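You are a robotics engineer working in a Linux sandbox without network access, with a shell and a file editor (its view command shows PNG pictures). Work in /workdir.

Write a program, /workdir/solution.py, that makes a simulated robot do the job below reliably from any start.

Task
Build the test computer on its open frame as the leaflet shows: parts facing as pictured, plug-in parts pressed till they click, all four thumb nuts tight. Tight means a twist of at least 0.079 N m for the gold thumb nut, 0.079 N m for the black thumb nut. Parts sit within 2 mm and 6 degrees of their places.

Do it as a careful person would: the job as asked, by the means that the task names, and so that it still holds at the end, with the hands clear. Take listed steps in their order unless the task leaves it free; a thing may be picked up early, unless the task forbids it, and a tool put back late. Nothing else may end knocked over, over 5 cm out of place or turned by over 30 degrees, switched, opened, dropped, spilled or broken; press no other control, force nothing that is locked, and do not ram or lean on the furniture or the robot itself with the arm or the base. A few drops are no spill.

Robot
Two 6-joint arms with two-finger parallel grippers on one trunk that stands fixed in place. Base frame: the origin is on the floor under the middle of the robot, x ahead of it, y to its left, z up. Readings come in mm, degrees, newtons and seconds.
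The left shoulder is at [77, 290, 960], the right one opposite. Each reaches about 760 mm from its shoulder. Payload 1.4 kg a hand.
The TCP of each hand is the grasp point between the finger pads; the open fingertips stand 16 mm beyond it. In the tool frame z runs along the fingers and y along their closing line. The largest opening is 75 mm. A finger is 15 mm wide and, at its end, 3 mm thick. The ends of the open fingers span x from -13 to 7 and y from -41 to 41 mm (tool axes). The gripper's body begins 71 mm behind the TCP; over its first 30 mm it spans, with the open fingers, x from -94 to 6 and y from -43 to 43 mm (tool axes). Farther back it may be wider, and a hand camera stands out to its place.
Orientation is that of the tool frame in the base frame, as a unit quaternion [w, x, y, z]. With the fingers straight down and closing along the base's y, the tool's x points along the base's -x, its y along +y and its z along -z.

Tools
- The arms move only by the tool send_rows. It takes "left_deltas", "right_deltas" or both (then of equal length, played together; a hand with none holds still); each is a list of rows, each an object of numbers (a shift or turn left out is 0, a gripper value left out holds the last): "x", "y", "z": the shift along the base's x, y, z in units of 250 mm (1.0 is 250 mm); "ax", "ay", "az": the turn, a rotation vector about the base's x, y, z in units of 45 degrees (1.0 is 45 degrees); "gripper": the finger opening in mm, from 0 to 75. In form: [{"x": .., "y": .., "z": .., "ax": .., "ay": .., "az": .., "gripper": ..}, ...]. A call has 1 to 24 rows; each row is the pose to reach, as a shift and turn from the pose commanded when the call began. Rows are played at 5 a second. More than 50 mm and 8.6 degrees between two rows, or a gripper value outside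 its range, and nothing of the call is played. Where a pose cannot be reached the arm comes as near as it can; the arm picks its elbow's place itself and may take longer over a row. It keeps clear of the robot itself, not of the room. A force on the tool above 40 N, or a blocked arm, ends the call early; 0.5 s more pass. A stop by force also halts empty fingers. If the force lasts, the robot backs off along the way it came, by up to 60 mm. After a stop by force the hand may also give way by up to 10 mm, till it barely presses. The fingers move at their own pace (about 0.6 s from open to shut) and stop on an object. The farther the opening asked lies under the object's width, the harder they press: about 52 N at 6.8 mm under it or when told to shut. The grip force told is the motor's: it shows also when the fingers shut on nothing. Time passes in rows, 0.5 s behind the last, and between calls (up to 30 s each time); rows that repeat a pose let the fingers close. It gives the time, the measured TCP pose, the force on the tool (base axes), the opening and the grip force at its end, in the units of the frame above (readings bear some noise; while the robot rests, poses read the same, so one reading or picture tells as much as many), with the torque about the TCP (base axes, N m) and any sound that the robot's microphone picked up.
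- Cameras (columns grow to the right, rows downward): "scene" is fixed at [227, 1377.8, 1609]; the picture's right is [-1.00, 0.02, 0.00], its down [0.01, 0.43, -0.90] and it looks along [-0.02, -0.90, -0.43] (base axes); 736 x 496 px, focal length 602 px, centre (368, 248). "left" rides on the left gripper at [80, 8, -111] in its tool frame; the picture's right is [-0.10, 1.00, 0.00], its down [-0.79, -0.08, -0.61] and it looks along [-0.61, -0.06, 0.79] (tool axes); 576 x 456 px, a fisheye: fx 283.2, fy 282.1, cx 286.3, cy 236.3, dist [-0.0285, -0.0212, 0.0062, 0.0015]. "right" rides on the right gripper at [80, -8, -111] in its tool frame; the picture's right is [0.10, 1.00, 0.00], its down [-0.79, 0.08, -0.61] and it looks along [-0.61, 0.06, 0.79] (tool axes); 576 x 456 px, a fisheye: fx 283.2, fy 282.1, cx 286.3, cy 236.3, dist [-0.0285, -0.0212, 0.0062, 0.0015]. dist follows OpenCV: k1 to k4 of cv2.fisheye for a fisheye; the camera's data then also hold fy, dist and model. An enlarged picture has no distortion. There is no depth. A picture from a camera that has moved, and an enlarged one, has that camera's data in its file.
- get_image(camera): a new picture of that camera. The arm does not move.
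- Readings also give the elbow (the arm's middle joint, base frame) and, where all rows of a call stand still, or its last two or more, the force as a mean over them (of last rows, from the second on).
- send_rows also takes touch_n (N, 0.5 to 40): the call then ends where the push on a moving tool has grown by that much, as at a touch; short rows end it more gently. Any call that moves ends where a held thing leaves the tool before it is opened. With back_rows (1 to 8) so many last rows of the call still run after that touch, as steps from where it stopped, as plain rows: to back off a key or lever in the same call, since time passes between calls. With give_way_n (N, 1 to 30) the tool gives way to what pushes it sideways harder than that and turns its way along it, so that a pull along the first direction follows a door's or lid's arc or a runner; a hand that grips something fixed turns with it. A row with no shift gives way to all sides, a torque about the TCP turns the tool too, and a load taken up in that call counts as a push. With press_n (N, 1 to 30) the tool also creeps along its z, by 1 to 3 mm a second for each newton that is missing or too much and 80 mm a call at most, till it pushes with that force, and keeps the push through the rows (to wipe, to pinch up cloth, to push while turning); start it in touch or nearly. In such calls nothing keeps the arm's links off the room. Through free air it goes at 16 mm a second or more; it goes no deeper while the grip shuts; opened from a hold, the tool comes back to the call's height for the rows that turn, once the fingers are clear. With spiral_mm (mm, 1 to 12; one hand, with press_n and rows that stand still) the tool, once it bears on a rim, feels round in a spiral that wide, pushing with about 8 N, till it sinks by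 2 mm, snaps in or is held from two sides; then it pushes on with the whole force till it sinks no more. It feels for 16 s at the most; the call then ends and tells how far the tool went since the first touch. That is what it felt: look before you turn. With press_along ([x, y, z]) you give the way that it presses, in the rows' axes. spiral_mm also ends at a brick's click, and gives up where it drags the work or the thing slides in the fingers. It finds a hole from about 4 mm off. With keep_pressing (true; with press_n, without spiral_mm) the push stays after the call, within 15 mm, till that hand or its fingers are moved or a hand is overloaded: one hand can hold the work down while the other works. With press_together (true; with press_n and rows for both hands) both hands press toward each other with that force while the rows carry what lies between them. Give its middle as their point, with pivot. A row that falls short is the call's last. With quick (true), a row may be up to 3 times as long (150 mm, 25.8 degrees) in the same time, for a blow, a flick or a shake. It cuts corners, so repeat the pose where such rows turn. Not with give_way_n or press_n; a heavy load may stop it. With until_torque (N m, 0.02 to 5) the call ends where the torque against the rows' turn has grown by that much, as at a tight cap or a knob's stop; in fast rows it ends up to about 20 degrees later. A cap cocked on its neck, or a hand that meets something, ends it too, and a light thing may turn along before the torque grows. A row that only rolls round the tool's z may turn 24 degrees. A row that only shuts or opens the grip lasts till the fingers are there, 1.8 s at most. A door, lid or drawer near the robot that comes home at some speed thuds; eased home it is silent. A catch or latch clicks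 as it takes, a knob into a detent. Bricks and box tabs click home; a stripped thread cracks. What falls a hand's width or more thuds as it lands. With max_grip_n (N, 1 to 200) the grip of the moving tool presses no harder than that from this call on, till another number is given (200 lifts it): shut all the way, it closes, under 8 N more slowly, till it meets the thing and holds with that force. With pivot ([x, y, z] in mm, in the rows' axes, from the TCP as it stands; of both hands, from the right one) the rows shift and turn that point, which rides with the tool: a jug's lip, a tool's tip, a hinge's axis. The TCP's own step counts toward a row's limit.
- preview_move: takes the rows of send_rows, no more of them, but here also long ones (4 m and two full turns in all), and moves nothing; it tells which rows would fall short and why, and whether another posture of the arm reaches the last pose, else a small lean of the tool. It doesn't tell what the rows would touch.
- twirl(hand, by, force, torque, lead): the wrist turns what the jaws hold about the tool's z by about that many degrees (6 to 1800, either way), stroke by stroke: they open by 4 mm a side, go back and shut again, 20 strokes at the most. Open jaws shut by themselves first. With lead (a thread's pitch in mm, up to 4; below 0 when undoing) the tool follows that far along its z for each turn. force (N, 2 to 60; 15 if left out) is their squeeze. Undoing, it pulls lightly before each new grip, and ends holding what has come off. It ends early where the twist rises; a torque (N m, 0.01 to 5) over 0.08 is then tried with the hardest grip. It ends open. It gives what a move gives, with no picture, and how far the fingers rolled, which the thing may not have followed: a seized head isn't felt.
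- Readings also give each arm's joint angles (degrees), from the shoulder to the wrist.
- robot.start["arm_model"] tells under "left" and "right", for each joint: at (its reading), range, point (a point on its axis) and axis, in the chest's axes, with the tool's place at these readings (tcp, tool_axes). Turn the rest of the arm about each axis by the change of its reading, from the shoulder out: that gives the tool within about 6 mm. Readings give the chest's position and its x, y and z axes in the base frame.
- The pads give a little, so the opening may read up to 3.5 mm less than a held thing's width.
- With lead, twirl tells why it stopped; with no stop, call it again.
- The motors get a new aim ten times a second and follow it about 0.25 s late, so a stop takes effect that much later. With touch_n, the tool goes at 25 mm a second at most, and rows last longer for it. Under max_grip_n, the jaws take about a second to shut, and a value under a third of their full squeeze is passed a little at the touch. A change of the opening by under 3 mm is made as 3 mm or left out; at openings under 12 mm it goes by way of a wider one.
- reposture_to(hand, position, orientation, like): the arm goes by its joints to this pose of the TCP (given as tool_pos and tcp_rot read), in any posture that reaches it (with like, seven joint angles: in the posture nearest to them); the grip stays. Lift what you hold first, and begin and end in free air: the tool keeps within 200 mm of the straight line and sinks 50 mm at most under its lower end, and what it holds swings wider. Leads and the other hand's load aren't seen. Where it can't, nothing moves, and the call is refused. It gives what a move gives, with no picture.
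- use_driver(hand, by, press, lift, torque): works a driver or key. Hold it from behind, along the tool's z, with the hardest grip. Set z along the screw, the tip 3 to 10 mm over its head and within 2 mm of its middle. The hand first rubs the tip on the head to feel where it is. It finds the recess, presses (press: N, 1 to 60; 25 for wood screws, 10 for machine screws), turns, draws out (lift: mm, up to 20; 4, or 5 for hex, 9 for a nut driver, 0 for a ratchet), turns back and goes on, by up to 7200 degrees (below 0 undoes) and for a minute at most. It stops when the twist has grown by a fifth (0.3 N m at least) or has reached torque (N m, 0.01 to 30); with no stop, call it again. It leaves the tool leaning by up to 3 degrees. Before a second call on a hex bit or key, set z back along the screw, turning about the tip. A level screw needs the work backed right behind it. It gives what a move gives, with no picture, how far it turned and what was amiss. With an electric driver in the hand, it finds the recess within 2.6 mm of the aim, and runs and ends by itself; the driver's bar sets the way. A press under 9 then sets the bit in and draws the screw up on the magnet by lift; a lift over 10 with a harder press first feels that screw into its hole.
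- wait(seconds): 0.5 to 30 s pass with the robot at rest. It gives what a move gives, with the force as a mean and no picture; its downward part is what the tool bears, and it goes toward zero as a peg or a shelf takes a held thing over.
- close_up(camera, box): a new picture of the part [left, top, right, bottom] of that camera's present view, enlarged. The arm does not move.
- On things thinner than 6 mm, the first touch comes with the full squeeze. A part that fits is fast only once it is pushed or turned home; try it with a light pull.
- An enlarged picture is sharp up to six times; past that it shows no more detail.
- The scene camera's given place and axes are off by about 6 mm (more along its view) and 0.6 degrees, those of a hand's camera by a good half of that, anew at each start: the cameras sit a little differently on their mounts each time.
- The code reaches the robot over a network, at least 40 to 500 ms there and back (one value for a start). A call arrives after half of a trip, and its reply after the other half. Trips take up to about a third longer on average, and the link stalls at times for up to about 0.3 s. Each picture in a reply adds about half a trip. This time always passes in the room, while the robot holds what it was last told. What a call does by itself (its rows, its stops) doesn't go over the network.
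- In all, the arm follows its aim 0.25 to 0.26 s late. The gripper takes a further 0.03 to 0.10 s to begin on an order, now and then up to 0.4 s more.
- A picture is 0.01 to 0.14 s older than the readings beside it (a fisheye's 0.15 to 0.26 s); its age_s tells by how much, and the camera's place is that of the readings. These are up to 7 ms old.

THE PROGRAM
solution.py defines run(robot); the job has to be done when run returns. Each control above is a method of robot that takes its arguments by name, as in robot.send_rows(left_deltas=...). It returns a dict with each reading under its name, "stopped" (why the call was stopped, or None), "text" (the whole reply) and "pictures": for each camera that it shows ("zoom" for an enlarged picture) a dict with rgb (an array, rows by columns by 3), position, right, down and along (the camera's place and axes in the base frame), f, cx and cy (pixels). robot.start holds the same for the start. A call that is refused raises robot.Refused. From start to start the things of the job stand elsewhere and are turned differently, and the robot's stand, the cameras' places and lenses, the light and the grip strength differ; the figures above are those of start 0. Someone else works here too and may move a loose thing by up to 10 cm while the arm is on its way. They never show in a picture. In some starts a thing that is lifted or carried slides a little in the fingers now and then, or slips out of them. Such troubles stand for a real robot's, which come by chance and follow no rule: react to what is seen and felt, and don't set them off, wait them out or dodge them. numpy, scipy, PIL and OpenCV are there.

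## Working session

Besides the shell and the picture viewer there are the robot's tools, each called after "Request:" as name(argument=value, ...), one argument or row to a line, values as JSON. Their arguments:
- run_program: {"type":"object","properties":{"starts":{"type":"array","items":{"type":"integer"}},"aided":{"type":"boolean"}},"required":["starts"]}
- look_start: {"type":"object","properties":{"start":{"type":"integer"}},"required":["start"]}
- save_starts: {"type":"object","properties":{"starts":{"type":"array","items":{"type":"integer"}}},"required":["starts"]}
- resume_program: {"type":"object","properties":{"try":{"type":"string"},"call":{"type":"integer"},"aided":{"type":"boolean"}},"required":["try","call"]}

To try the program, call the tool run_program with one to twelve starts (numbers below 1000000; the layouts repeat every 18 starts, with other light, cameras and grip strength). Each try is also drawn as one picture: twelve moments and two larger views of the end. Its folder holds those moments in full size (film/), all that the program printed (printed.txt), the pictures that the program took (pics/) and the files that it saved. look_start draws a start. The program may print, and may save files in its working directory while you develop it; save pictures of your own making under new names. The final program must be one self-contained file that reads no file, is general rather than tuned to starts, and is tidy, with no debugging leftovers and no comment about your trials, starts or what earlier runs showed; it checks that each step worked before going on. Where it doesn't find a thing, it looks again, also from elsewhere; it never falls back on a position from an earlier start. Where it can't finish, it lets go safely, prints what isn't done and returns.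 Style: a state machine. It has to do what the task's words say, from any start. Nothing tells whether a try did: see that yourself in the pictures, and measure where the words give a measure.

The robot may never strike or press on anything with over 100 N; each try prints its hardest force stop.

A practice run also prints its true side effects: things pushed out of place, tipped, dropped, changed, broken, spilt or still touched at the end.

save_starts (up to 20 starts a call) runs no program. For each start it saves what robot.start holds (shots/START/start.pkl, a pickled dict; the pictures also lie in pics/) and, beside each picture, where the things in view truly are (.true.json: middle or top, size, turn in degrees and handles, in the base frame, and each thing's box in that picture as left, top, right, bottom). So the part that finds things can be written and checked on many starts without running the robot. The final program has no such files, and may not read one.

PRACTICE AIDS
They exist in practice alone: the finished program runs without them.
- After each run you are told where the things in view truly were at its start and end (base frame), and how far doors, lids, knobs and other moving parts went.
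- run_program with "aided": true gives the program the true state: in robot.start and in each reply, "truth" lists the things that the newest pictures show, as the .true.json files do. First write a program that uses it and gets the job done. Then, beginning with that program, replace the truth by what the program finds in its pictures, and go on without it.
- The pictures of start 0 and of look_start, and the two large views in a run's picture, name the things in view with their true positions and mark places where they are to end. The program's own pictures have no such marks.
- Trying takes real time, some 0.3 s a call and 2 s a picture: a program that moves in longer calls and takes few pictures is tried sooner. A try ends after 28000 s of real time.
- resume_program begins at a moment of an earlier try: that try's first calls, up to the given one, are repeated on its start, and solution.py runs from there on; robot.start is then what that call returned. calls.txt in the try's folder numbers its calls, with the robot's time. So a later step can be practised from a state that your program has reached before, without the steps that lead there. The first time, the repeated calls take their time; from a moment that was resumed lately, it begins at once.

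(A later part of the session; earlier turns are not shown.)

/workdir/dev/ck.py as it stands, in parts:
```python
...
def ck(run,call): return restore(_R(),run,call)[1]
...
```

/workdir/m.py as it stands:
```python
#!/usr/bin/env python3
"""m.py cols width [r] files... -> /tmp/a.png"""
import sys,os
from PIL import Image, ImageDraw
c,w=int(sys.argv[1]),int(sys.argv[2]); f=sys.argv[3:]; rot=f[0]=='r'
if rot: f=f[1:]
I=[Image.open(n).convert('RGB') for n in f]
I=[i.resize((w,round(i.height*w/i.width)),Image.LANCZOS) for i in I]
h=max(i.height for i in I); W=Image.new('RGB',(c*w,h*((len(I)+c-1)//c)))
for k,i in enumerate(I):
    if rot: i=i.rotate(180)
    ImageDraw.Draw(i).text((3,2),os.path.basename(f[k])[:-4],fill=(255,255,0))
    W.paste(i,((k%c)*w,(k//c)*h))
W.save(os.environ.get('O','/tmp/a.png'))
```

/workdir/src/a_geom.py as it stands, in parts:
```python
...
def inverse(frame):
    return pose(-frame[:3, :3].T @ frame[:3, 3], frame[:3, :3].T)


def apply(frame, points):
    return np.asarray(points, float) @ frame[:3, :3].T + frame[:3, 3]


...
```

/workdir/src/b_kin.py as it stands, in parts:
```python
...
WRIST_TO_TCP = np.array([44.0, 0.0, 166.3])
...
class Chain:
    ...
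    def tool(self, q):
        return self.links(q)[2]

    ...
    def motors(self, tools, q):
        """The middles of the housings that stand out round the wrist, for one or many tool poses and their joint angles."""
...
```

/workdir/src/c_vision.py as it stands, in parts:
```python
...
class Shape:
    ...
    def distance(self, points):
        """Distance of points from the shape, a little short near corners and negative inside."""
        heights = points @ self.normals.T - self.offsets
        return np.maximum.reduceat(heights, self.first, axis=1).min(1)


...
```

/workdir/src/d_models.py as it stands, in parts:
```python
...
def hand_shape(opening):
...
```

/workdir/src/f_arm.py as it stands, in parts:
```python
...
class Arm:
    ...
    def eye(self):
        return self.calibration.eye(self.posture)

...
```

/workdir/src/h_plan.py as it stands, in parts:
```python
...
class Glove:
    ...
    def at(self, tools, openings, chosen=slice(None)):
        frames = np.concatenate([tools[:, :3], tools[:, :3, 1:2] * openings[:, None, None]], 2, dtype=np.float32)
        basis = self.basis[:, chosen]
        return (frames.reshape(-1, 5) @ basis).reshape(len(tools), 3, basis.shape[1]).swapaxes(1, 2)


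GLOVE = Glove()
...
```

```bash
cd /workdir; ls runs/050_start28/film | head -20; grep -h "meet the robot" runs/*/printed.txt | wc -l; grep -l "meet the robot" runs/*/printed.txt; ./m.py 2 800 start0/pics/000_scene.png runs/050_start28/film/$(ls runs/050_start28/film | sed -n 7p); sed -n 1,60p src/e_world.py | head -120 >/dev/null; cat src/e_world.py
```

```text
00_0s.png
01_81s.png
02_178s.png
03_362s.png
04_698s.png
05_962s.png
06_1321s.png
07_1816s.png
08_2486s.png
09_2902s.png
10_3393s.png
11_3818s.png
19
runs/014_start10/printed.txt
runs/049_start24/printed.txt
runs/050_start28/printed.txt


# ------------------------------------------------------- what is known, and how well

class Belief:
    """A Kalman filter over the arms' calibration and the poses of all things."""

    def __init__(self):
        self.covariance = np.zeros((0, 0))
        self.members = []

    def enrol(self, member, covariance):
        size = len(self.covariance)
        member.slot = slice(size, size + len(covariance))
        self.covariance = np.pad(self.covariance, (0, len(covariance)))
        self.members.append(member)
        self.reset(member, covariance)

    def reset(self, member, covariance):
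        self.covariance[member.slot] = self.covariance[:, member.slot] = 0.0
        self.covariance[member.slot, member.slot] = covariance

    def loosen(self, member, covariance):
        self.covariance[member.slot, member.slot] += covariance

    def derive(self, member, rows, covariance):
        """Makes a member's error follow from the others', to within a covariance."""
        shared = rows @ self.covariance
        self.covariance[member.slot], self.covariance[:, member.slot] = shared, shared.T
        self.covariance[member.slot, member.slot] = shared @ rows.T + covariance

    def rows(self, member, block):
        result = np.zeros((len(block), len(self.covariance)))
        result[:, member.slot] = block
        return result

    def doubt(self, rows):
        return rows @ self.covariance @ rows.T

    def learn(self, rows, prior, value, posterior):
        """Takes in what has been learnt of a quantity: its prior covariance, its value and its new covariance."""
        gain = np.linalg.solve(prior, rows @ self.covariance).T
        change = gain @ value
        for member in self.members:
            member.correct(change[member.slot])
        self.covariance -= gain @ (prior - posterior) @ gain.T
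        self.covariance = (self.covariance + self.covariance.T) / 2

    def tie(self, rows, covariance):
        """Takes in that a quantity is as expected, to within a covariance."""
        prior = self.doubt(rows) + covariance
        self.learn(rows, prior, np.zeros(len(rows)), np.zeros_like(prior))


class Posture:
    """Joint readings and the direction in which each joint moved last."""

    def __init__(self, q, trend):
        self.q, self.trend = np.array(q, float), np.array(trend, float)


class Calibration:
    """Where a hand and its camera truly are for given joint readings."""

    STAND, JOINTS, DRIFT, MOUNT = slice(0, 6), slice(6, 36), slice(30, 36), slice(36, 42)
    WANDER = np.array([0.07, 0.1, 0.12, 0.25, 0.2, 0.2])
    SPREAD = np.concatenate([(1.0, 1.0, 2.0, 0.15, 0.15, 0.15), (0.5, 0.8, 1.5, 3.0, 1.8, 2.0),
                             (0.2, 0.4, 0.3, 0.6, 1.2, 0.3), (0.01, 0.6, 1.0, 3.0, 5.0, 12.0),
                             (0.08, 0.05, 0.03, 0.05, 0.06, 0.05), WANDER, (3.0, 3.0, 3.5, 0.35, 0.35, 0.5)])
    USUAL = np.array([0.0, 30.0, 80.0, 50.0, 90.0, 0.0])

    def __init__(self, chain, mount, belief):
        self.chain, self.mount, self.belief = chain, mount, belief
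        self.values = np.zeros(len(self.SPREAD))
        belief.enrol(self, np.diag(self.SPREAD ** 2))

    def correct(self, change):
        self.values = self.values + change

    def terms(self, posture):
        """Each joint's error is made of an offset, a scale error, sag, backlash and a slow drift."""
        points, hinges, tool = self.chain.links(posture.q)
        weight = (np.cross(UP, apply(tool, (-35.0, 0.0, -95.0)) - points) * hinges).sum(1) / 300
        return np.hstack([np.eye(6), np.diag((posture.q - self.USUAL) / 50), np.diag(weight),
                          np.diag(posture.trend), np.eye(6)])

    def stand(self):
        return twisted(np.eye(4), self.chain.base, self.values[self.STAND])

    def errors(self, posture):
        return self.terms(posture) @ self.values[self.JOINTS]

    def tool(self, posture):
        return self.stand() @ self.chain.tool(posture.q + self.errors(posture))

    def eye(self, posture):
        return self.tool(posture) @ twisted(self.mount, self.mount[:3, 3], self.values[self.MOUNT])

    def tool_rows(self, posture, point):
        """How the hand's twist about a point depends on the filter's state."""
        points, hinges, _ = self.chain.links(posture.q + self.errors(posture))
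        points, hinges = apply(self.stand(), points), hinges @ self.stand()[:3, :3].T
        block = np.zeros((6, len(self.values)))
        block[:, self.STAND] = lever(pose(points[0]), point)
        block[:, self.JOINTS] = np.vstack([np.radians(np.cross(hinges, point - points)).T, hinges.T]) @ self.terms(posture)
        return self.belief.rows(self, block)

    def eye_rows(self, posture, point):
        rows = self.tool_rows(posture, point)
        rows[:, self.slot][:, self.MOUNT] = lever(pose(self.eye(posture)[:3, 3], self.tool(posture)[:3, :3]), point)
        return rows

    def wander(self, distance):
        """Lets the drift forget itself over a distance (degrees) that the joints have moved."""
        keep = math.exp(-distance / 60.0)
        index = np.arange(self.slot.start, self.slot.stop)[self.DRIFT]
        covariance = self.belief.covariance
        covariance[index] *= keep
        covariance[:, index] *= keep
        covariance[index, index] += (1 - keep ** 2) * self.WANDER ** 2
        self.values[self.DRIFT] *= keep

    def exact(self, tool, trend=np.zeros(6)):
        """Joint readings at which the hand truly has a pose."""
        true = q = self.chain.joints(inverse(self.stand()) @ tool)
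        for _ in range(3):
            q = true - self.errors(Posture(q, trend))
        return q

    def roughly(self, tools):
        """Joint readings, to about a degree, for many true poses."""
        true = self.chain.joints(inverse(self.stand()) @ tools)
        offsets, scales = self.values[self.JOINTS].reshape(5, 6)[:2]
        q = true - offsets - scales * (true - self.USUAL) / 50
        q[..., 2] = np.minimum(q[..., 2], 19.0 + 4.0 * (true[..., 2] - 14.5))
        return q

    def leeway(self, tools):
        return leeway(self.roughly(tools))


class Thing:
    """A thing on the bench or in a hand. Its pose is kept in the world, or in the tool frame while it is held."""

    def __init__(self, name, kind, belief):
        self.name, self.kind, self.shape, self.belief = name, kind, kind.shape, belief
        self.local, self.hand, self.width, self.seen, self.last = None, None, 0.0, False, None
        belief.enrol(self, np.zeros((6, 6)))

    @property
    def pose(self):
        return self.local if self.hand is None else self.hand.tool @ self.local

    @property
    def middle(self):
        return apply(self.pose, self.shape.middle)

    def put(self, local, covariance, hand=None):
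        self.local, self.hand, self.seen = local, hand, self.seen and hand is None
        self.belief.reset(self, covariance)

    def put_on(self, carrier, local, covariance):
        self.local, self.hand = carrier.pose @ local, None
        self.belief.derive(self, carrier.rows(self.middle), covariance)

    def forget(self):
        self.last, self.local, self.hand, self.seen = self.pose, None, None, False

    def correct(self, change):
        if self.local is not None:
            self.local = twisted(self.local, apply(self.local, self.shape.middle), change)

    def rows(self, point):
        """How the thing's twist about a point depends on the filter's state."""
        if self.hand is None:
            return self.belief.rows(self, lever(pose(self.middle), point))
        own = self.belief.rows(self, lever(pose(self.middle, self.hand.tool[:3, :3]), point))
        return own + self.hand.calibration.tool_rows(self.hand.posture, point)
```

View /tmp/a.png

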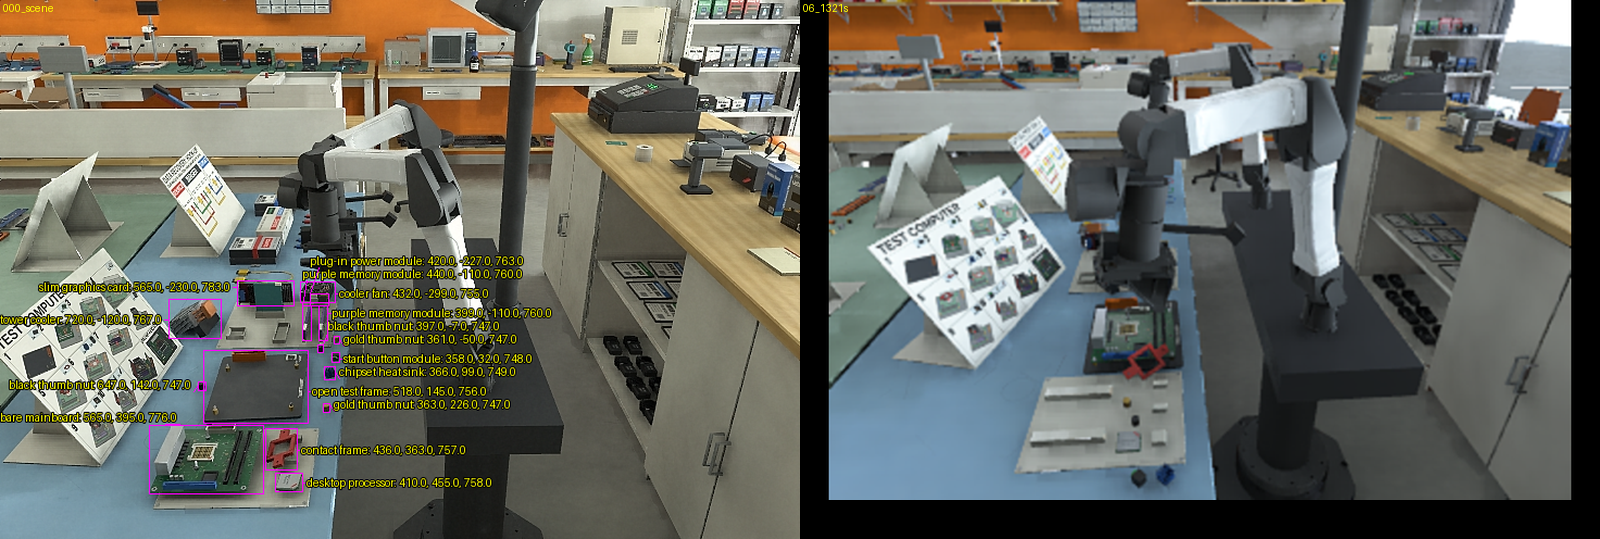

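```bash
cd /workdir; grep -B3 "meet the robot" runs/049_start24/printed.txt runs/050_start28/printed.txt | grep -E "checkpoint" | cut -c1-100 | tail -12; cat dev/ck.py | head -40; cat > /tmp/t1.py <<'E'
exec(open('dev/ck.py').read())
import re
for run in('049_start24','050_start28'):
    L=open(f'runs/{run}/printed.txt').read().splitlines()
    for i,l in enumerate(L):
        if 'meet the robot' in l:
            nxt=[m for m in L[i:i+8] if 'checkpoint' in m]
            if not nxt or 'recover' not in nxt[0]: continue
            n=int(nxt[0].split()[2]); job=ck(run,n); job=job[-1] if isinstance(job,tuple) else job
            a=job.arms[0 if 'left hand' in l else 1]; q=a.posture.q; T=a.chain.tool(q)
            print(run,n,re.findall(r'short by [\d.]+',l)[:1],q.round(0),'tcp',T[:3,3].round(0),'wrist',apply(T,-WRIST_TO_TCP).round(0),'knuckle',a.chain.motors(T,q)[2].round(0),'cam',apply(T,(95,0,-120)).round(0))
E
python3 /tmp/t1.py
```

```text
runs/049_start24/printed.txt-== checkpoint 890 put_down button t=2164 real=4055
runs/050_start28/printed.txt-== checkpoint 746 pick heat sink t=1728 real=1593
runs/050_start28/printed.txt-== checkpoint 748 recover heat sink t=1732 real=1596
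runs/050_start28/printed.txt-== checkpoint 755 pick heat sink t=1740 real=1604
runs/050_start28/printed.txt-== checkpoint 757 recover heat sink t=1744 real=1607
runs/050_start28/printed.txt-== checkpoint 764 pick heat sink t=1752 real=1614
runs/050_start28/printed.txt-== checkpoint 767 recover heat sink t=1756 real=1618
runs/050_start28/printed.txt-== checkpoint 774 pick heat sink t=1764 real=1625
runs/050_start28/printed.txt-== checkpoint 776 recover heat sink t=1767 real=1628
runs/050_start28/printed.txt-== checkpoint 785 recover heat sink t=1780 real=1640
# offline checkpoint loading: exec(open('dev/ck.py').read()); job=ck('037',171)
import glob,sys,pickle
exec(''.join(open(f).read() for f in sorted(glob.glob('/workdir/src/*.py'))))
exec(open('/workdir/dev/trace.py').read()); exec(open('/workdir/dev/harness.py').read()); TR['dir']='/tmp'
class _R: start={}; Refused=type('Refused',(Exception,),{})
def ck(run,call): return restore(_R(),run,call)[1]
exec(open('/workdir/dev/tools.py').read())
import json
def loadpic(run,name):
    d=json.load(open('/workdir/runs/%s/pics/%s.json'%(run,name))); d['rgb']=np.array(Image.open('/workdir/runs/%s/pics/%s.png'%(run,name)).convert('RGB')); return d
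def pics(run): return sorted((os.path.basename(f)[:-5] for f in glob.glob('/workdir/runs/%s/pics/*.json'%run) if 'true' not in f),key=lambda n:int(n.split('_')[0]))
049_start24 899 ['short by 5.0'] [ 61.  27. 144. -44. 103.  11.] tcp [284. -37. 787.] wrist [206.  41. 919.] knuckle [177.  93. 963.] cam [174.  68. 779.]
050_start28 748 ['short by 11.0'] [ 53.  22. 165. -66.  98.   2.] tcp [277.  44. 797.] wrist [188. 128. 918.] knuckle [150. 179. 955.] cam [171. 152. 774.]
050_start28 757 ['short by 4.0'] [ 53.  21. 165. -65.  98.   2.] tcp [277.  45. 798.] wrist [188. 128. 920.] knuckle [150. 179. 957.] cam [170. 153. 776.]
050_start28 767 ['short by 4.0'] [ 53.  21. 165. -65.  98.   2.] tcp [277.  45. 798.] wrist [188. 128. 920.] knuckle [150. 179. 957.] cam [170. 153. 776.]
050_start28 776 ['short by 3.0'] [ 53.  21. 165. -65.  98.   2.] tcp [277.  45. 798.] wrist [188. 128. 920.] knuckle [150. 179. 957.] cam [170. 153. 776.]
```

```bash
cd /workdir; grep -n "FINGER_LEVELS" -B3 -A32 src/d_models.py | sed -n 1,48p; grep -n "^class Pattern" -A42 src/c_vision.py; cat > /tmp/t1.py <<'E'
exec(open('dev/ck.py').read())
job=ck('050_start25',1116); L,R=job.arms; m=job.move
for a in job.arms: print(a.side,a.posture.q.round(0),a.tool[:3,3].round(0),a.tool[:3,0].round(2),a.tool[:3,2].round(2),a.opening)
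for a,b in((L,R),(R,L)):
    P=GLOVE.at(a.tool[None],np.array([a.opening]))[0]; d=hand_shape(round(b.opening)).distance(apply(inverse(b.tool),P)); k=d.argmin()
    print(a.side,d.min().round(1),GLOVE.points[k].round(0),apply(inverse(b.tool),P[k]).round(0),'cam in other',apply(inverse(b.tool),a.eye[:3,3]).round(0))
E
python3 /tmp/t1.py
```

```text
5-
6-FINGER = (74, 77, 76)
7-TIP = 16.0
8:FINGER_LEVELS = ((TIP, -5.9, 0.1, 2.8), (-11.3, -29.7, 0.9, 7.6), (-52.0, -65.4, 3.5, 24.5))
9-
10-
11-def hand_body():
12-    """Gripper body, wrist and camera in the tool frame."""
13-    return [box((-94, 7), (-43, 43), (-86, -62), None, sharp=False),
14-            rod(-44, 0, 60, (-200, -86), None, sides=8, sharp=False),
15-            box((-20, 75), (-12, 12), (-150, -125), None, sharp=False),
16-            box((-18, 18), (-20, 20), (-25, -1), None, pose((80, 0, -111), ry(-37)), sharp=False)]
17-
18-
19-@functools.lru_cache(maxsize=64)
20-def hand_shape(opening):
21-    solids = hand_body()
22-    for side in (1, -1):
23-        rings = [oblong((back, 6.6), (side * (opening / 2 + inner), side * (opening / 2 + outer)), z)
24:                 for z, back, inner, outer in FINGER_LEVELS]
25-        solids += [Solid(rings[0], rings[1], FINGER), Solid(rings[1], rings[2], FINGER),
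26-                   box((-94, 7), sorted((side * (opening / 2 + 3), side * (opening / 2 + 25))), (-66, -52), None,
27-                       sharp=False)]
28-    return Shape(solids)
29-
30-
31-GREEN, SILVER, WHITE, BLACK = (50, 88, 62), (166, 170, 168), (172, 172, 158), (34, 35, 35)
32-BLUE, RED, GREY, PITCH = (52, 92, 150), (142, 54, 49), (58, 60, 60), (18, 18, 18)
33-BRASS, COPPER, SNOW, TRAY = (140, 118, 58), (176, 111, 68), (212, 215, 205), (139, 140, 128)
34-GOLD, CONTACTS, SCARLET = (150, 125, 55), (148, 130, 66), (165, 60, 54)
35-BEVEL = (1.2, 1.2)
36-CPU_AT, STUD_SPREAD, HOLE_SPREAD = (16.0, -12.0), 42.0, 78.0
37-
38-
39-def threaded_stud(x, y, zs, colour, width, start):
40-    """A hexagonal spacer with a pointed thread on it. zs: foot, shoulder and tip."""
41-    return [rod(x, y, width, zs[:2], colour, sides=6, start=start),
42-            rod(x, y, 4.1, (zs[1], zs[2] - 1.4), SILVER, sides=10),
43-            rod(x, y, (4.1, 2.0), (zs[2] - 1.4, zs[2]), SILVER, sides=10)]
44-
45-
46-def board_model():
47-    """Origin: the middle of the top face."""
48-    x, y = CPU_AT
49-    solids = [box((-85, 85), (-85, 85), (-1.6, 0), GREEN), box((61.5, 85.4), (-59.7, 44.2), (0, 28.2), SILVER),
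50-              box(span(x, 41), span(y, 41), (0, 2.9), WHITE), box(span(x, 32.8), span(y, 32.8), (0, 3), (105, 94, 62)),
51-              prism([(x - 20.6, y + 20.6), (x - 13.4, y + 20.6), (x - 20.6, y + 13.4)], (0, 5.1), (150, 58, 50)),
52-              *well(-13, 53, (26.5, 26.5), (0, 4.8), 3, BLACK, BEVEL), box(span(-13, 25), span(53, 25), (0, 1), GREY),
338:class Pattern:
339-    """Points on a shape and round it, with the colours that a view should show there."""
340-
341-    def __init__(self, view, shape, frame, others=(), across=18):
342-        origin = view.eye[:3, 3]
343-        pixels = view.project(apply(frame, np.vstack([shape.corners, shape.edges.mean(1)])))
344-        margin = 0.1 * np.ptp(pixels, axis=0).max() + 1
345-        low, high = np.maximum(pixels.min(0) - margin, 0), np.minimum(pixels.max(0) + margin, view.size)
346-        step = math.sqrt(np.prod(np.maximum(high - low, 1))) / across
347-        grid = np.stack(np.meshgrid(*(np.arange(a, max(b, a + 1), step) for a, b in zip(low, high))), -1)
348-        rays = view.rays(grid.reshape(-1, 2))
349-        depth, colour, normal, which = cast([(shape, frame), *others], origin, rays, 3.0)
350-        own = which == 0
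351-        near = cv2.dilate(own.reshape(grid.shape[:2]).astype(np.uint8), np.ones((5, 5))).ravel() > 0
352-        distance = norm(apply(frame, shape.middle) - origin)
353-        keep = near & ~np.isnan(colour[:, 0]) & view.shows(grid.reshape(-1, 2))
354-        keep &= own | (depth > distance - shape.radius)
355-        depth = np.where(own, depth, np.minimum(depth, distance + shape.radius))
356-        self.points = apply(inverse(frame), origin + rays[keep] * depth[keep, None])
357-        self.colours, self.own = shaded(colour, normal)[keep], own[keep]
358-        _, kind, counts = np.unique(np.c_[colour, own][keep], axis=0, return_inverse=True, return_counts=True)
359-        self.weight = 1 / np.sqrt(counts[kind.ravel()] + 6.0)
360-        self.view = view
361-
362-    def rate(self, frames):
363-        """Agreement of the colours for poses near the pattern's own, from 0 to 1."""
364-        if self.own.sum() < 4:
365-            return np.zeros(len(frames))
366-        pixels = self.view.project(placed(frames, self.points))
367-        value = likeness(sample(self.view.blurred(0.7), pixels), self.colours)
368-        value = np.where(self.view.shows(pixels), value, 0.3)
369-        inner, outer = self.weight * self.own, self.weight * ~self.own
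370-        return value @ inner / inner.sum() * np.sqrt((value @ outer + 0.3) / (outer.sum() + 0.4))
371-
372-
373-def peaks(scores, offsets):
374-    """Keeps only the local maxima of each profile, at their exact offsets."""
375-    left, centre, right = scores[:, :-2], scores[:, 1:-1], scores[:, 2:]
376-    top = (centre > left) & (centre >= right)
377-    exact = 0.5 * (left - right) / np.minimum(left - 2 * centre + right, -1e-9)
378-    return centre * top, offsets[1:-1] + np.clip(exact, -0.5, 0.5) * (offsets[1] - offsets[0])
379-
380-
left [ 32.  23.  90.  41.  68. 112.] [413. -28. 979.] [-0.29 -0.84  0.45] [ 0.18 -0.51 -0.84] 33.3
right [ 31.   7. 103.  38.  76. -51.] [401. -77. 973.] [-0.01 -0.86 -0.5 ] [ 0.33  0.47 -0.82] 16.4
left 9.4 [  95.    0. -101.] [ -83.   -2. -110.] cam in other [ -99.    6. -108.]
right 8.5 [ -74.    0. -105.] [ 95.   3. -90.] cam in other [181.  -3.  39.]
```

```bash
cd /workdir; f(){ grep -vE "iden.*BAD|checkpoint.*(recover|search)|meas frame" runs/050_start28/printed.txt | awk "/$1/{f=1} f{print} /$2/{exit}" | cut -c1-160 | sed -E 's/ s0\.[0-9]+ c0\.[0-9]+//; s/tw\[[^]]*\]//; s/ +/ /g; s/== checkpoint /ck/; s/ t=.*//' | head -$3; }; f "DROP memory" "DROP cooler" 62; echo ....; f "DROP drive" "DROP card" 30; sed -n '/^def likeness/,/^def cast/p' src/c_vision.py | head -40
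```

```text
Trouble in 'deliver': DROP memory at [384. -57. 813.]
choose memory pick left 2.94 20.4 [ 0.05 -0.25 -0.97] [ 395.51 -104.14 743.93]
ck964 pick memory
199 meas memory ok q0.67 n371 su3.9 @[ 401.2 -104. 743.9]
200 meas memory ok q0.55 n290 su1.2 @[ 397.9 -104.4 744.1]
close_on miss [-1.2 1.04 -3.05]
close_on miss [-0.63 2. -2.21]
close_on miss [-1.09 1.28 -1.65]
close_on miss [ 0.92 -1.28 0.38]
gripped 6.1 7.0
choose memory deliver left 1.33 20.4 [ 0.01 -0.25 -0.97] [381.42 190.33 763.14]
ck975 deliver memory
Trouble in 'deliver': DROP memory at [423. -7. 805.]
201 meas button ok q0.72 n217 su0.6 @[402.8 548.8 745. ]
202 meas contact frame ok q0.76 n407 su3.9 @[572.5 211.1 739.8]
203 iden memory ok q0.54 n453 su5.1 @[430.5 -8.2 752.5]
204 iden memory ok q0.54 n363 su5.1 @[429.2 -5.5 755.6]
choose memory pick right 20.3 46.2 [ 0.03 -0.14 -0.99] [429.16 -5.6 756.13]
ck1001 pick memory
207 meas memory ok q0.52 n428 su1.7 @[427.7 -7.2 755.2]
choose memory pick right 18.66 46.2 [-0.02 0.57 -0.82] [428.52 -6.64 755.7 ]
ck1005 pick memory
208 meas memory ok q0.51 n510 su2.5 @[427.9 -8. 755.4]
choose memory pick left 25.01 42.2 [ 0.03 -0.69 -0.73] [427.96 -6.76 756.24]
ck1008 pick memory
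209 meas memory ok q0.44 n510 su1.5 @[425.8 -6.9 755. ]
choose memory
ck1012 coax memory
Trouble in 'coax': the memory cannot be got hold of
choose memory
ck1015 coax memory
Trouble in 'coax': the memory cannot be got hold of
choose memory
ck1018 coax memory
Trouble in 'coax': the memory cannot be got hold of
choose memory
ck1021 coax memory
Trouble in 'coax': the memory cannot be got hold of
choose memory
ck1023 coax memory
Trouble in 'coax': the memory cannot be got hold of
!!!! GIVING UP memory
choose memory
ck1039 coax memory
Trouble in 'coax': the memory cannot be got hold of
choose memory
ck1039 coax memory
Trouble in 'coax': the memory cannot be got hold of
choose memory
ck1039 coax memory
Trouble in 'coax': the memory cannot be got hold of
choose memory
ck1039 coax memory
Trouble in 'coax': the memory cannot be got hold of
choose memory
ck1039 coax memory
Trouble in 'coax': the memory cannot be got hold of
choose memory
ck1039 coax memory
Trouble in 'coax': the memory cannot be got hold of
choose memory
ck1039 coax memory
....
Trouble in 'deliver': DROP drive at [ 500. -164. 835.]
choose drive deliver right 4.52 20.4 [ 0.5 0.01 -0.86] [464.44 71.51 752.06]
ck1302 deliver drive
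Trouble in 'deliver': DROP drive at [ 507. -152. 898.]
261 meas black nut ok q0.65 n116 su0.5 @[481. 420.3 752.5]
262 iden drive ok q0.69 n422 su1.6 @[ 577.3 -199.8 745.2]
choose drive
ck1319 coax drive
coax drive drag right -36.36 0.0 [ 0.37 20.34 0. ] [ 577.56 -179.52 744.79]
ck1319 drag drive
263 meas drive ok q0.64 n401 su1.3 @[ 575.2 -195.2 746.5]
dragged [ 0.37 20.34 0. ] [ 3.31 16.56 -0.11] [-1.3 -2.7 6.4]
264 meas drive ok q0.54 n416 su1.4 @[ 577.9 -177. 747.6]
choose drive pick right 26.42 75.4 [ 0.21 0.52 -0.83] [ 577.4 -177.09 746.37]
ck1333 pick drive
265 meas drive ok q0.43 n193 su0.5 @[ 577.3 -177.3 746. ]
266 meas drive BAD q0.00 n0 su0.0 @[ 577.5 -177.1 746.4]
Trouble in 'pick': the drive is not between the fingers
choose drive pick right 29.43 75.4 [ 0.21 0.52 -0.83] [ 577.46 -177.09 746.38]
ck1340 pick drive
267 meas drive ok q0.44 n190 su0.3 @[ 577.7 -176.7 746.4]
268 meas drive BAD q0.00 n0 su0.0 @[ 577.6 -176.9 746.4]
Trouble in 'pick': the drive is not between the fingers
choose drive pick right 32.41 75.4 [ 0.21 0.51 -0.83] [ 577.61 -176.85 746.39]
ck1347 pick drive
269 meas drive ok q0.38 n179 su1.2 @[ 579.2 -177.6 745.8]
270 meas drive BAD q0.00 n0 su0.0 @[ 579.1 -177.4 746.4]
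Trouble in 'pick': the drive is not between the fingers
choose drive pick right 33.92 79.4 [ 0.2 0.52 -0.83] [ 579.11 -177.38 746.37]
ck1355 pick drive
def likeness(seen, expected):
    """How well seen colours agree with expected ones, from 0 to 1; one half where none is expected."""
    want = tones(np.nan_to_num(expected, nan=100.0))
    miss = tones(seen) - want
    slack = 0.13 + 0.3 * np.hypot(want[..., 1], want[..., 2])
    dimming = np.where(miss[..., 0] < 0, 0.62, 0.48)
    value = np.exp(-0.5 * ((miss[..., 0] / dimming) ** 2 + (miss[..., 1] ** 2 + miss[..., 2] ** 2) / slack ** 2))
    return np.where(np.isnan(expected[..., 0]), 0.5, value)


class View:
    """A picture, its lens and the camera's pose."""

    def __init__(self, picture, eye=None, gain=(1.0, 1.0, 1.0)):
        self.rgb = picture["rgb"].astype(np.float32) * np.float32(gain)
        self.size = np.array(self.rgb.shape[1::-1])
        self.focal = np.array([picture["f"], picture.get("fy", picture["f"])], float)
        self.centre = np.array([picture["cx"], picture["cy"]], float) - 0.5
        self.dist = np.array(picture["dist"], float) if "dist" in picture else None
        axes = np.array([picture["right"], picture["down"], picture["along"]], float).T
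        self.read = pose(picture["position"], Rotation.from_matrix(axes).as_matrix())
        self.eye = self.read if eye is None else eye
        self.blurs = {}

    def bent(self, angle):
        square = angle * angle
        k = self.dist
        return angle * (1 + square * (k[0] + square * (k[1] + square * (k[2] + square * k[3]))))

    def project(self, points):
        local = (points - self.eye[:3, 3]) @ self.eye[:3, :3]
        if self.dist is None:
            return local[..., :2] / np.maximum(local[..., 2:], 1.0) * self.focal + self.centre
        off = np.hypot(local[..., :1], local[..., 1:2]) + 1e-9
        return local[..., :2] / off * self.bent(np.arctan2(off, local[..., 2:])) * self.focal + self.centre

    def rays(self, pixels):
        flat = (np.asarray(pixels, float) - self.centre) / self.focal
        if self.dist is None:
            return unit(np.concatenate([flat, np.ones_like(flat[..., :1])], -1)) @ self.eye[:3, :3].T
```

```bash
cd /workdir/runs/050_start28; ../../m.py 4 440 m198.jpg m203.jpg m204.jpg m207.jpg m208.jpg m209.jpg m262.jpg m264.jpg m265.jpg m266.jpg m152.jpg m157.jpg; awk '/DROP memory/{f=1} f&&/iden/{print} /DROP cooler/{exit}' printed.txt | cut -c1-130 | head -8;  awk '/DROP heat/{f=1} f&&/iden/{print} /DROP black/{exit}' printed.txt | cut -c1-130 | head -14; grep -n "DROP memory" printed.txt; cd /workdir; sed -n '/^def tones/,/^def likeness/p;/^def shaded/,/^$/p;/^def cast/,/^class/p' src/c_vision.py
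```

```text
203 iden memory        ok  q0.54 s0.48 c0.61 n453 su5.1 tw[ -2.4  22.2   2.3   2.9 -20.8   0.5] @[430.5  -8.2 752.5]
204 iden memory        ok  q0.54 s0.49 c0.60 n363 su5.1 tw[  3.8 -24.   -6.4   3.7  11.3   1. ] @[429.2  -5.5 755.6]
205 iden gold nut      BAD q0.40 s0.47 c0.33 n166 su3.7 tw[ -4.7   3.3  12.   -0.2  -2.8 -27.8] @[460.4  68.9 790.6]
206 iden gold nut      BAD q0.20 s0.10 c0.39 n166 su1.3 tw[ 0.3  0.7 -1.1 -4.8 -3.3 -4.6] @[ 555.9 -284.9  827. ]
210 iden gold nut      BAD q0.28 s0.17 c0.46 n169 su1.3 tw[ 0.   0.1 -0.6  2.7  6.7 -8.9] @[508.9 395.1 785. ]
211 iden gold nut      BAD q0.26 s0.22 c0.32 n202 su2.4 tw[-0.1 -0.8 -2.6  6.9 13.6  3.2] @[417.6  60.1 770.3]
152 iden heat sink     BAD q0.52 s0.45 c0.61 n213 su1.1 tw[ 0.8  1.7 -3.7  0.9  4.6  6.9] @[372.  511.7 748.7]
154 iden gold nut      BAD q0.37 s0.31 c0.45 n111 su3.2 tw[-6.5 -1.1  1.7  2.7 -8.1 -1.9] @[ 600.8 -376.4  775.2]
156 iden heat sink     BAD q0.50 s0.42 c0.61 n215 su0.9 tw[-0.7  1.6 -1.9  0.7  3.2 -2. ] @[372.5 511.6 750.4]
157 iden heat sink     ok  q0.60 s0.57 c0.63 n282 su0.9 tw[ 0.5  1.  -1.3 -0.1  4.9  4.7] @[388.2 519.5 749.8]
161 iden heat sink     BAD q0.44 s0.45 c0.44 n237 su1.8 tw[-0.3  1.5 -1.4 -0.1 -0.  12.5] @[418.4 320.3 760.5]
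162 iden heat sink     BAD q0.44 s0.45 c0.43 n239 su0.5 tw[ 0.1 -0.8 -1.4 -0.   0.  -0.4] @[418.4 320.3 760.5]
163 iden heat sink     BAD q0.29 s0.26 c0.33 n381 su1.0 tw[-0.3  2.5  3.9  1.3  4.2  3.6] @[409.7 271.1 775.9]
164 iden gold nut      BAD q0.29 s0.21 c0.41 n95 su1.5 tw[-0.7  1.6  1.   0.3 -5.  -6.8] @[ 609.4 -376.8  772.4]
165 iden heat sink     BAD q0.43 s0.50 c0.36 n224 su1.0 tw[ 0.3 -1.  -1.3  0.1 -0.  -4.4] @[416.8 320.  760.7]
167 iden heat sink     BAD q0.18 s0.12 c0.27 n269 su2.8 tw[ -0.5   1.7  -1.1 -13.1 -10.6  12.6] @[ 575.6 -210.7  815.7]
168 iden heat sink     BAD q0.55 s0.58 c0.53 n227 su0.5 tw[ 0.7  1.6 -1.8 -0.1 -0.1  0.1] @[417.4 321.4 760.2]
170 iden heat sink     ok  q0.58 s0.57 c0.59 n257 su0.7 tw[ 0.  -1.1 -0.5  0.   0.1 -0.1] @[419.5 324.4 761.4]
608:Trouble in 'deliver': DROP memory at [384. -57. 813.]
621:Trouble in 'deliver': DROP memory at [423.  -7. 805.]
def cast(things, origin, rays, favour=0.0):
    """Depth, colour, normal and index of what each ray meets among (shape, pose) pairs. The first wins close calls."""
    depth, which = np.full(len(rays), np.inf), np.full(len(rays), -1)
    colour, normal = np.full((len(rays), 3), np.nan), np.zeros((len(rays), 3))
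    for k, (shape, frame) in enumerate(things):
        toward = apply(frame, shape.middle) - origin
        chosen = np.flatnonzero(toward @ toward - (rays @ toward) ** 2 <= shape.radius ** 2)
        if len(chosen):
            reach, face = shape.cast(apply(inverse(frame), origin), rays[chosen] @ frame[:3, :3])
            hit = reach < depth[chosen] - favour * (which[chosen] == 0)
            chosen, face = chosen[hit], face[hit]
            depth[chosen], which[chosen] = reach[hit], k
            colour[chosen], normal[chosen] = shape.colours[face], shape.normals[face] @ frame[:3, :3].T
    return depth, colour, normal, which


# ------------------------------------------------------------------ pictures

def sample(image, pixels):
    """Bilinear samples of an image at pixel positions of any leading shape."""
    flat = np.asarray(pixels, np.float32).reshape(-1, 2)
    count = len(flat)
    flat = np.vstack([flat, np.zeros((-count % 512, 2), np.float32)]).reshape(-1, 512, 2)
    values = cv2.remap(image, flat, None, cv2.INTER_LINEAR, borderMode=cv2.BORDER_REPLICATE)
    return values.reshape(-1, *image.shape[2:])[:count].reshape(*np.shape(pixels)[:-1], *image.shape[2:])


def tones(rgb):
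def tones(rgb):
    """Brightness and two colour axes that do not change with exposure."""
    """Brightness and two colour axes that do not change with exposure."""
    logs = np.log(np.maximum(rgb, 0) + 12.0)
    logs = np.log(np.maximum(rgb, 0) + 12.0)
    red, green, blue = logs[..., 0], logs[..., 1], logs[..., 2]
    red, green, blue = logs[..., 0], logs[..., 1], logs[..., 2]
    return np.stack([(red + green + blue) / 3, red - blue, green - (red + blue) / 2], -1)
    return np.stack([(red + green + blue) / 3, red - blue, green - (red + blue) / 2], -1)




def likeness(seen, expected):
def likeness(seen, expected):
    """How well seen colours agree with expected ones, from 0 to 1; one half where none is expected."""
    want = tones(np.nan_to_num(expected, nan=100.0))
    miss = tones(seen) - want
    slack = 0.13 + 0.3 * np.hypot(want[..., 1], want[..., 2])
    dimming = np.where(miss[..., 0] < 0, 0.62, 0.48)
    value = np.exp(-0.5 * ((miss[..., 0] / dimming) ** 2 + (miss[..., 1] ** 2 + miss[..., 2] ** 2) / slack ** 2))
    return np.where(np.isnan(expected[..., 0]), 0.5, value)


class View:
def shaded(colour, normal):
    return colour * np.maximum(0.62 + 0.38 * normal[:, 2:], 0.45)
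```

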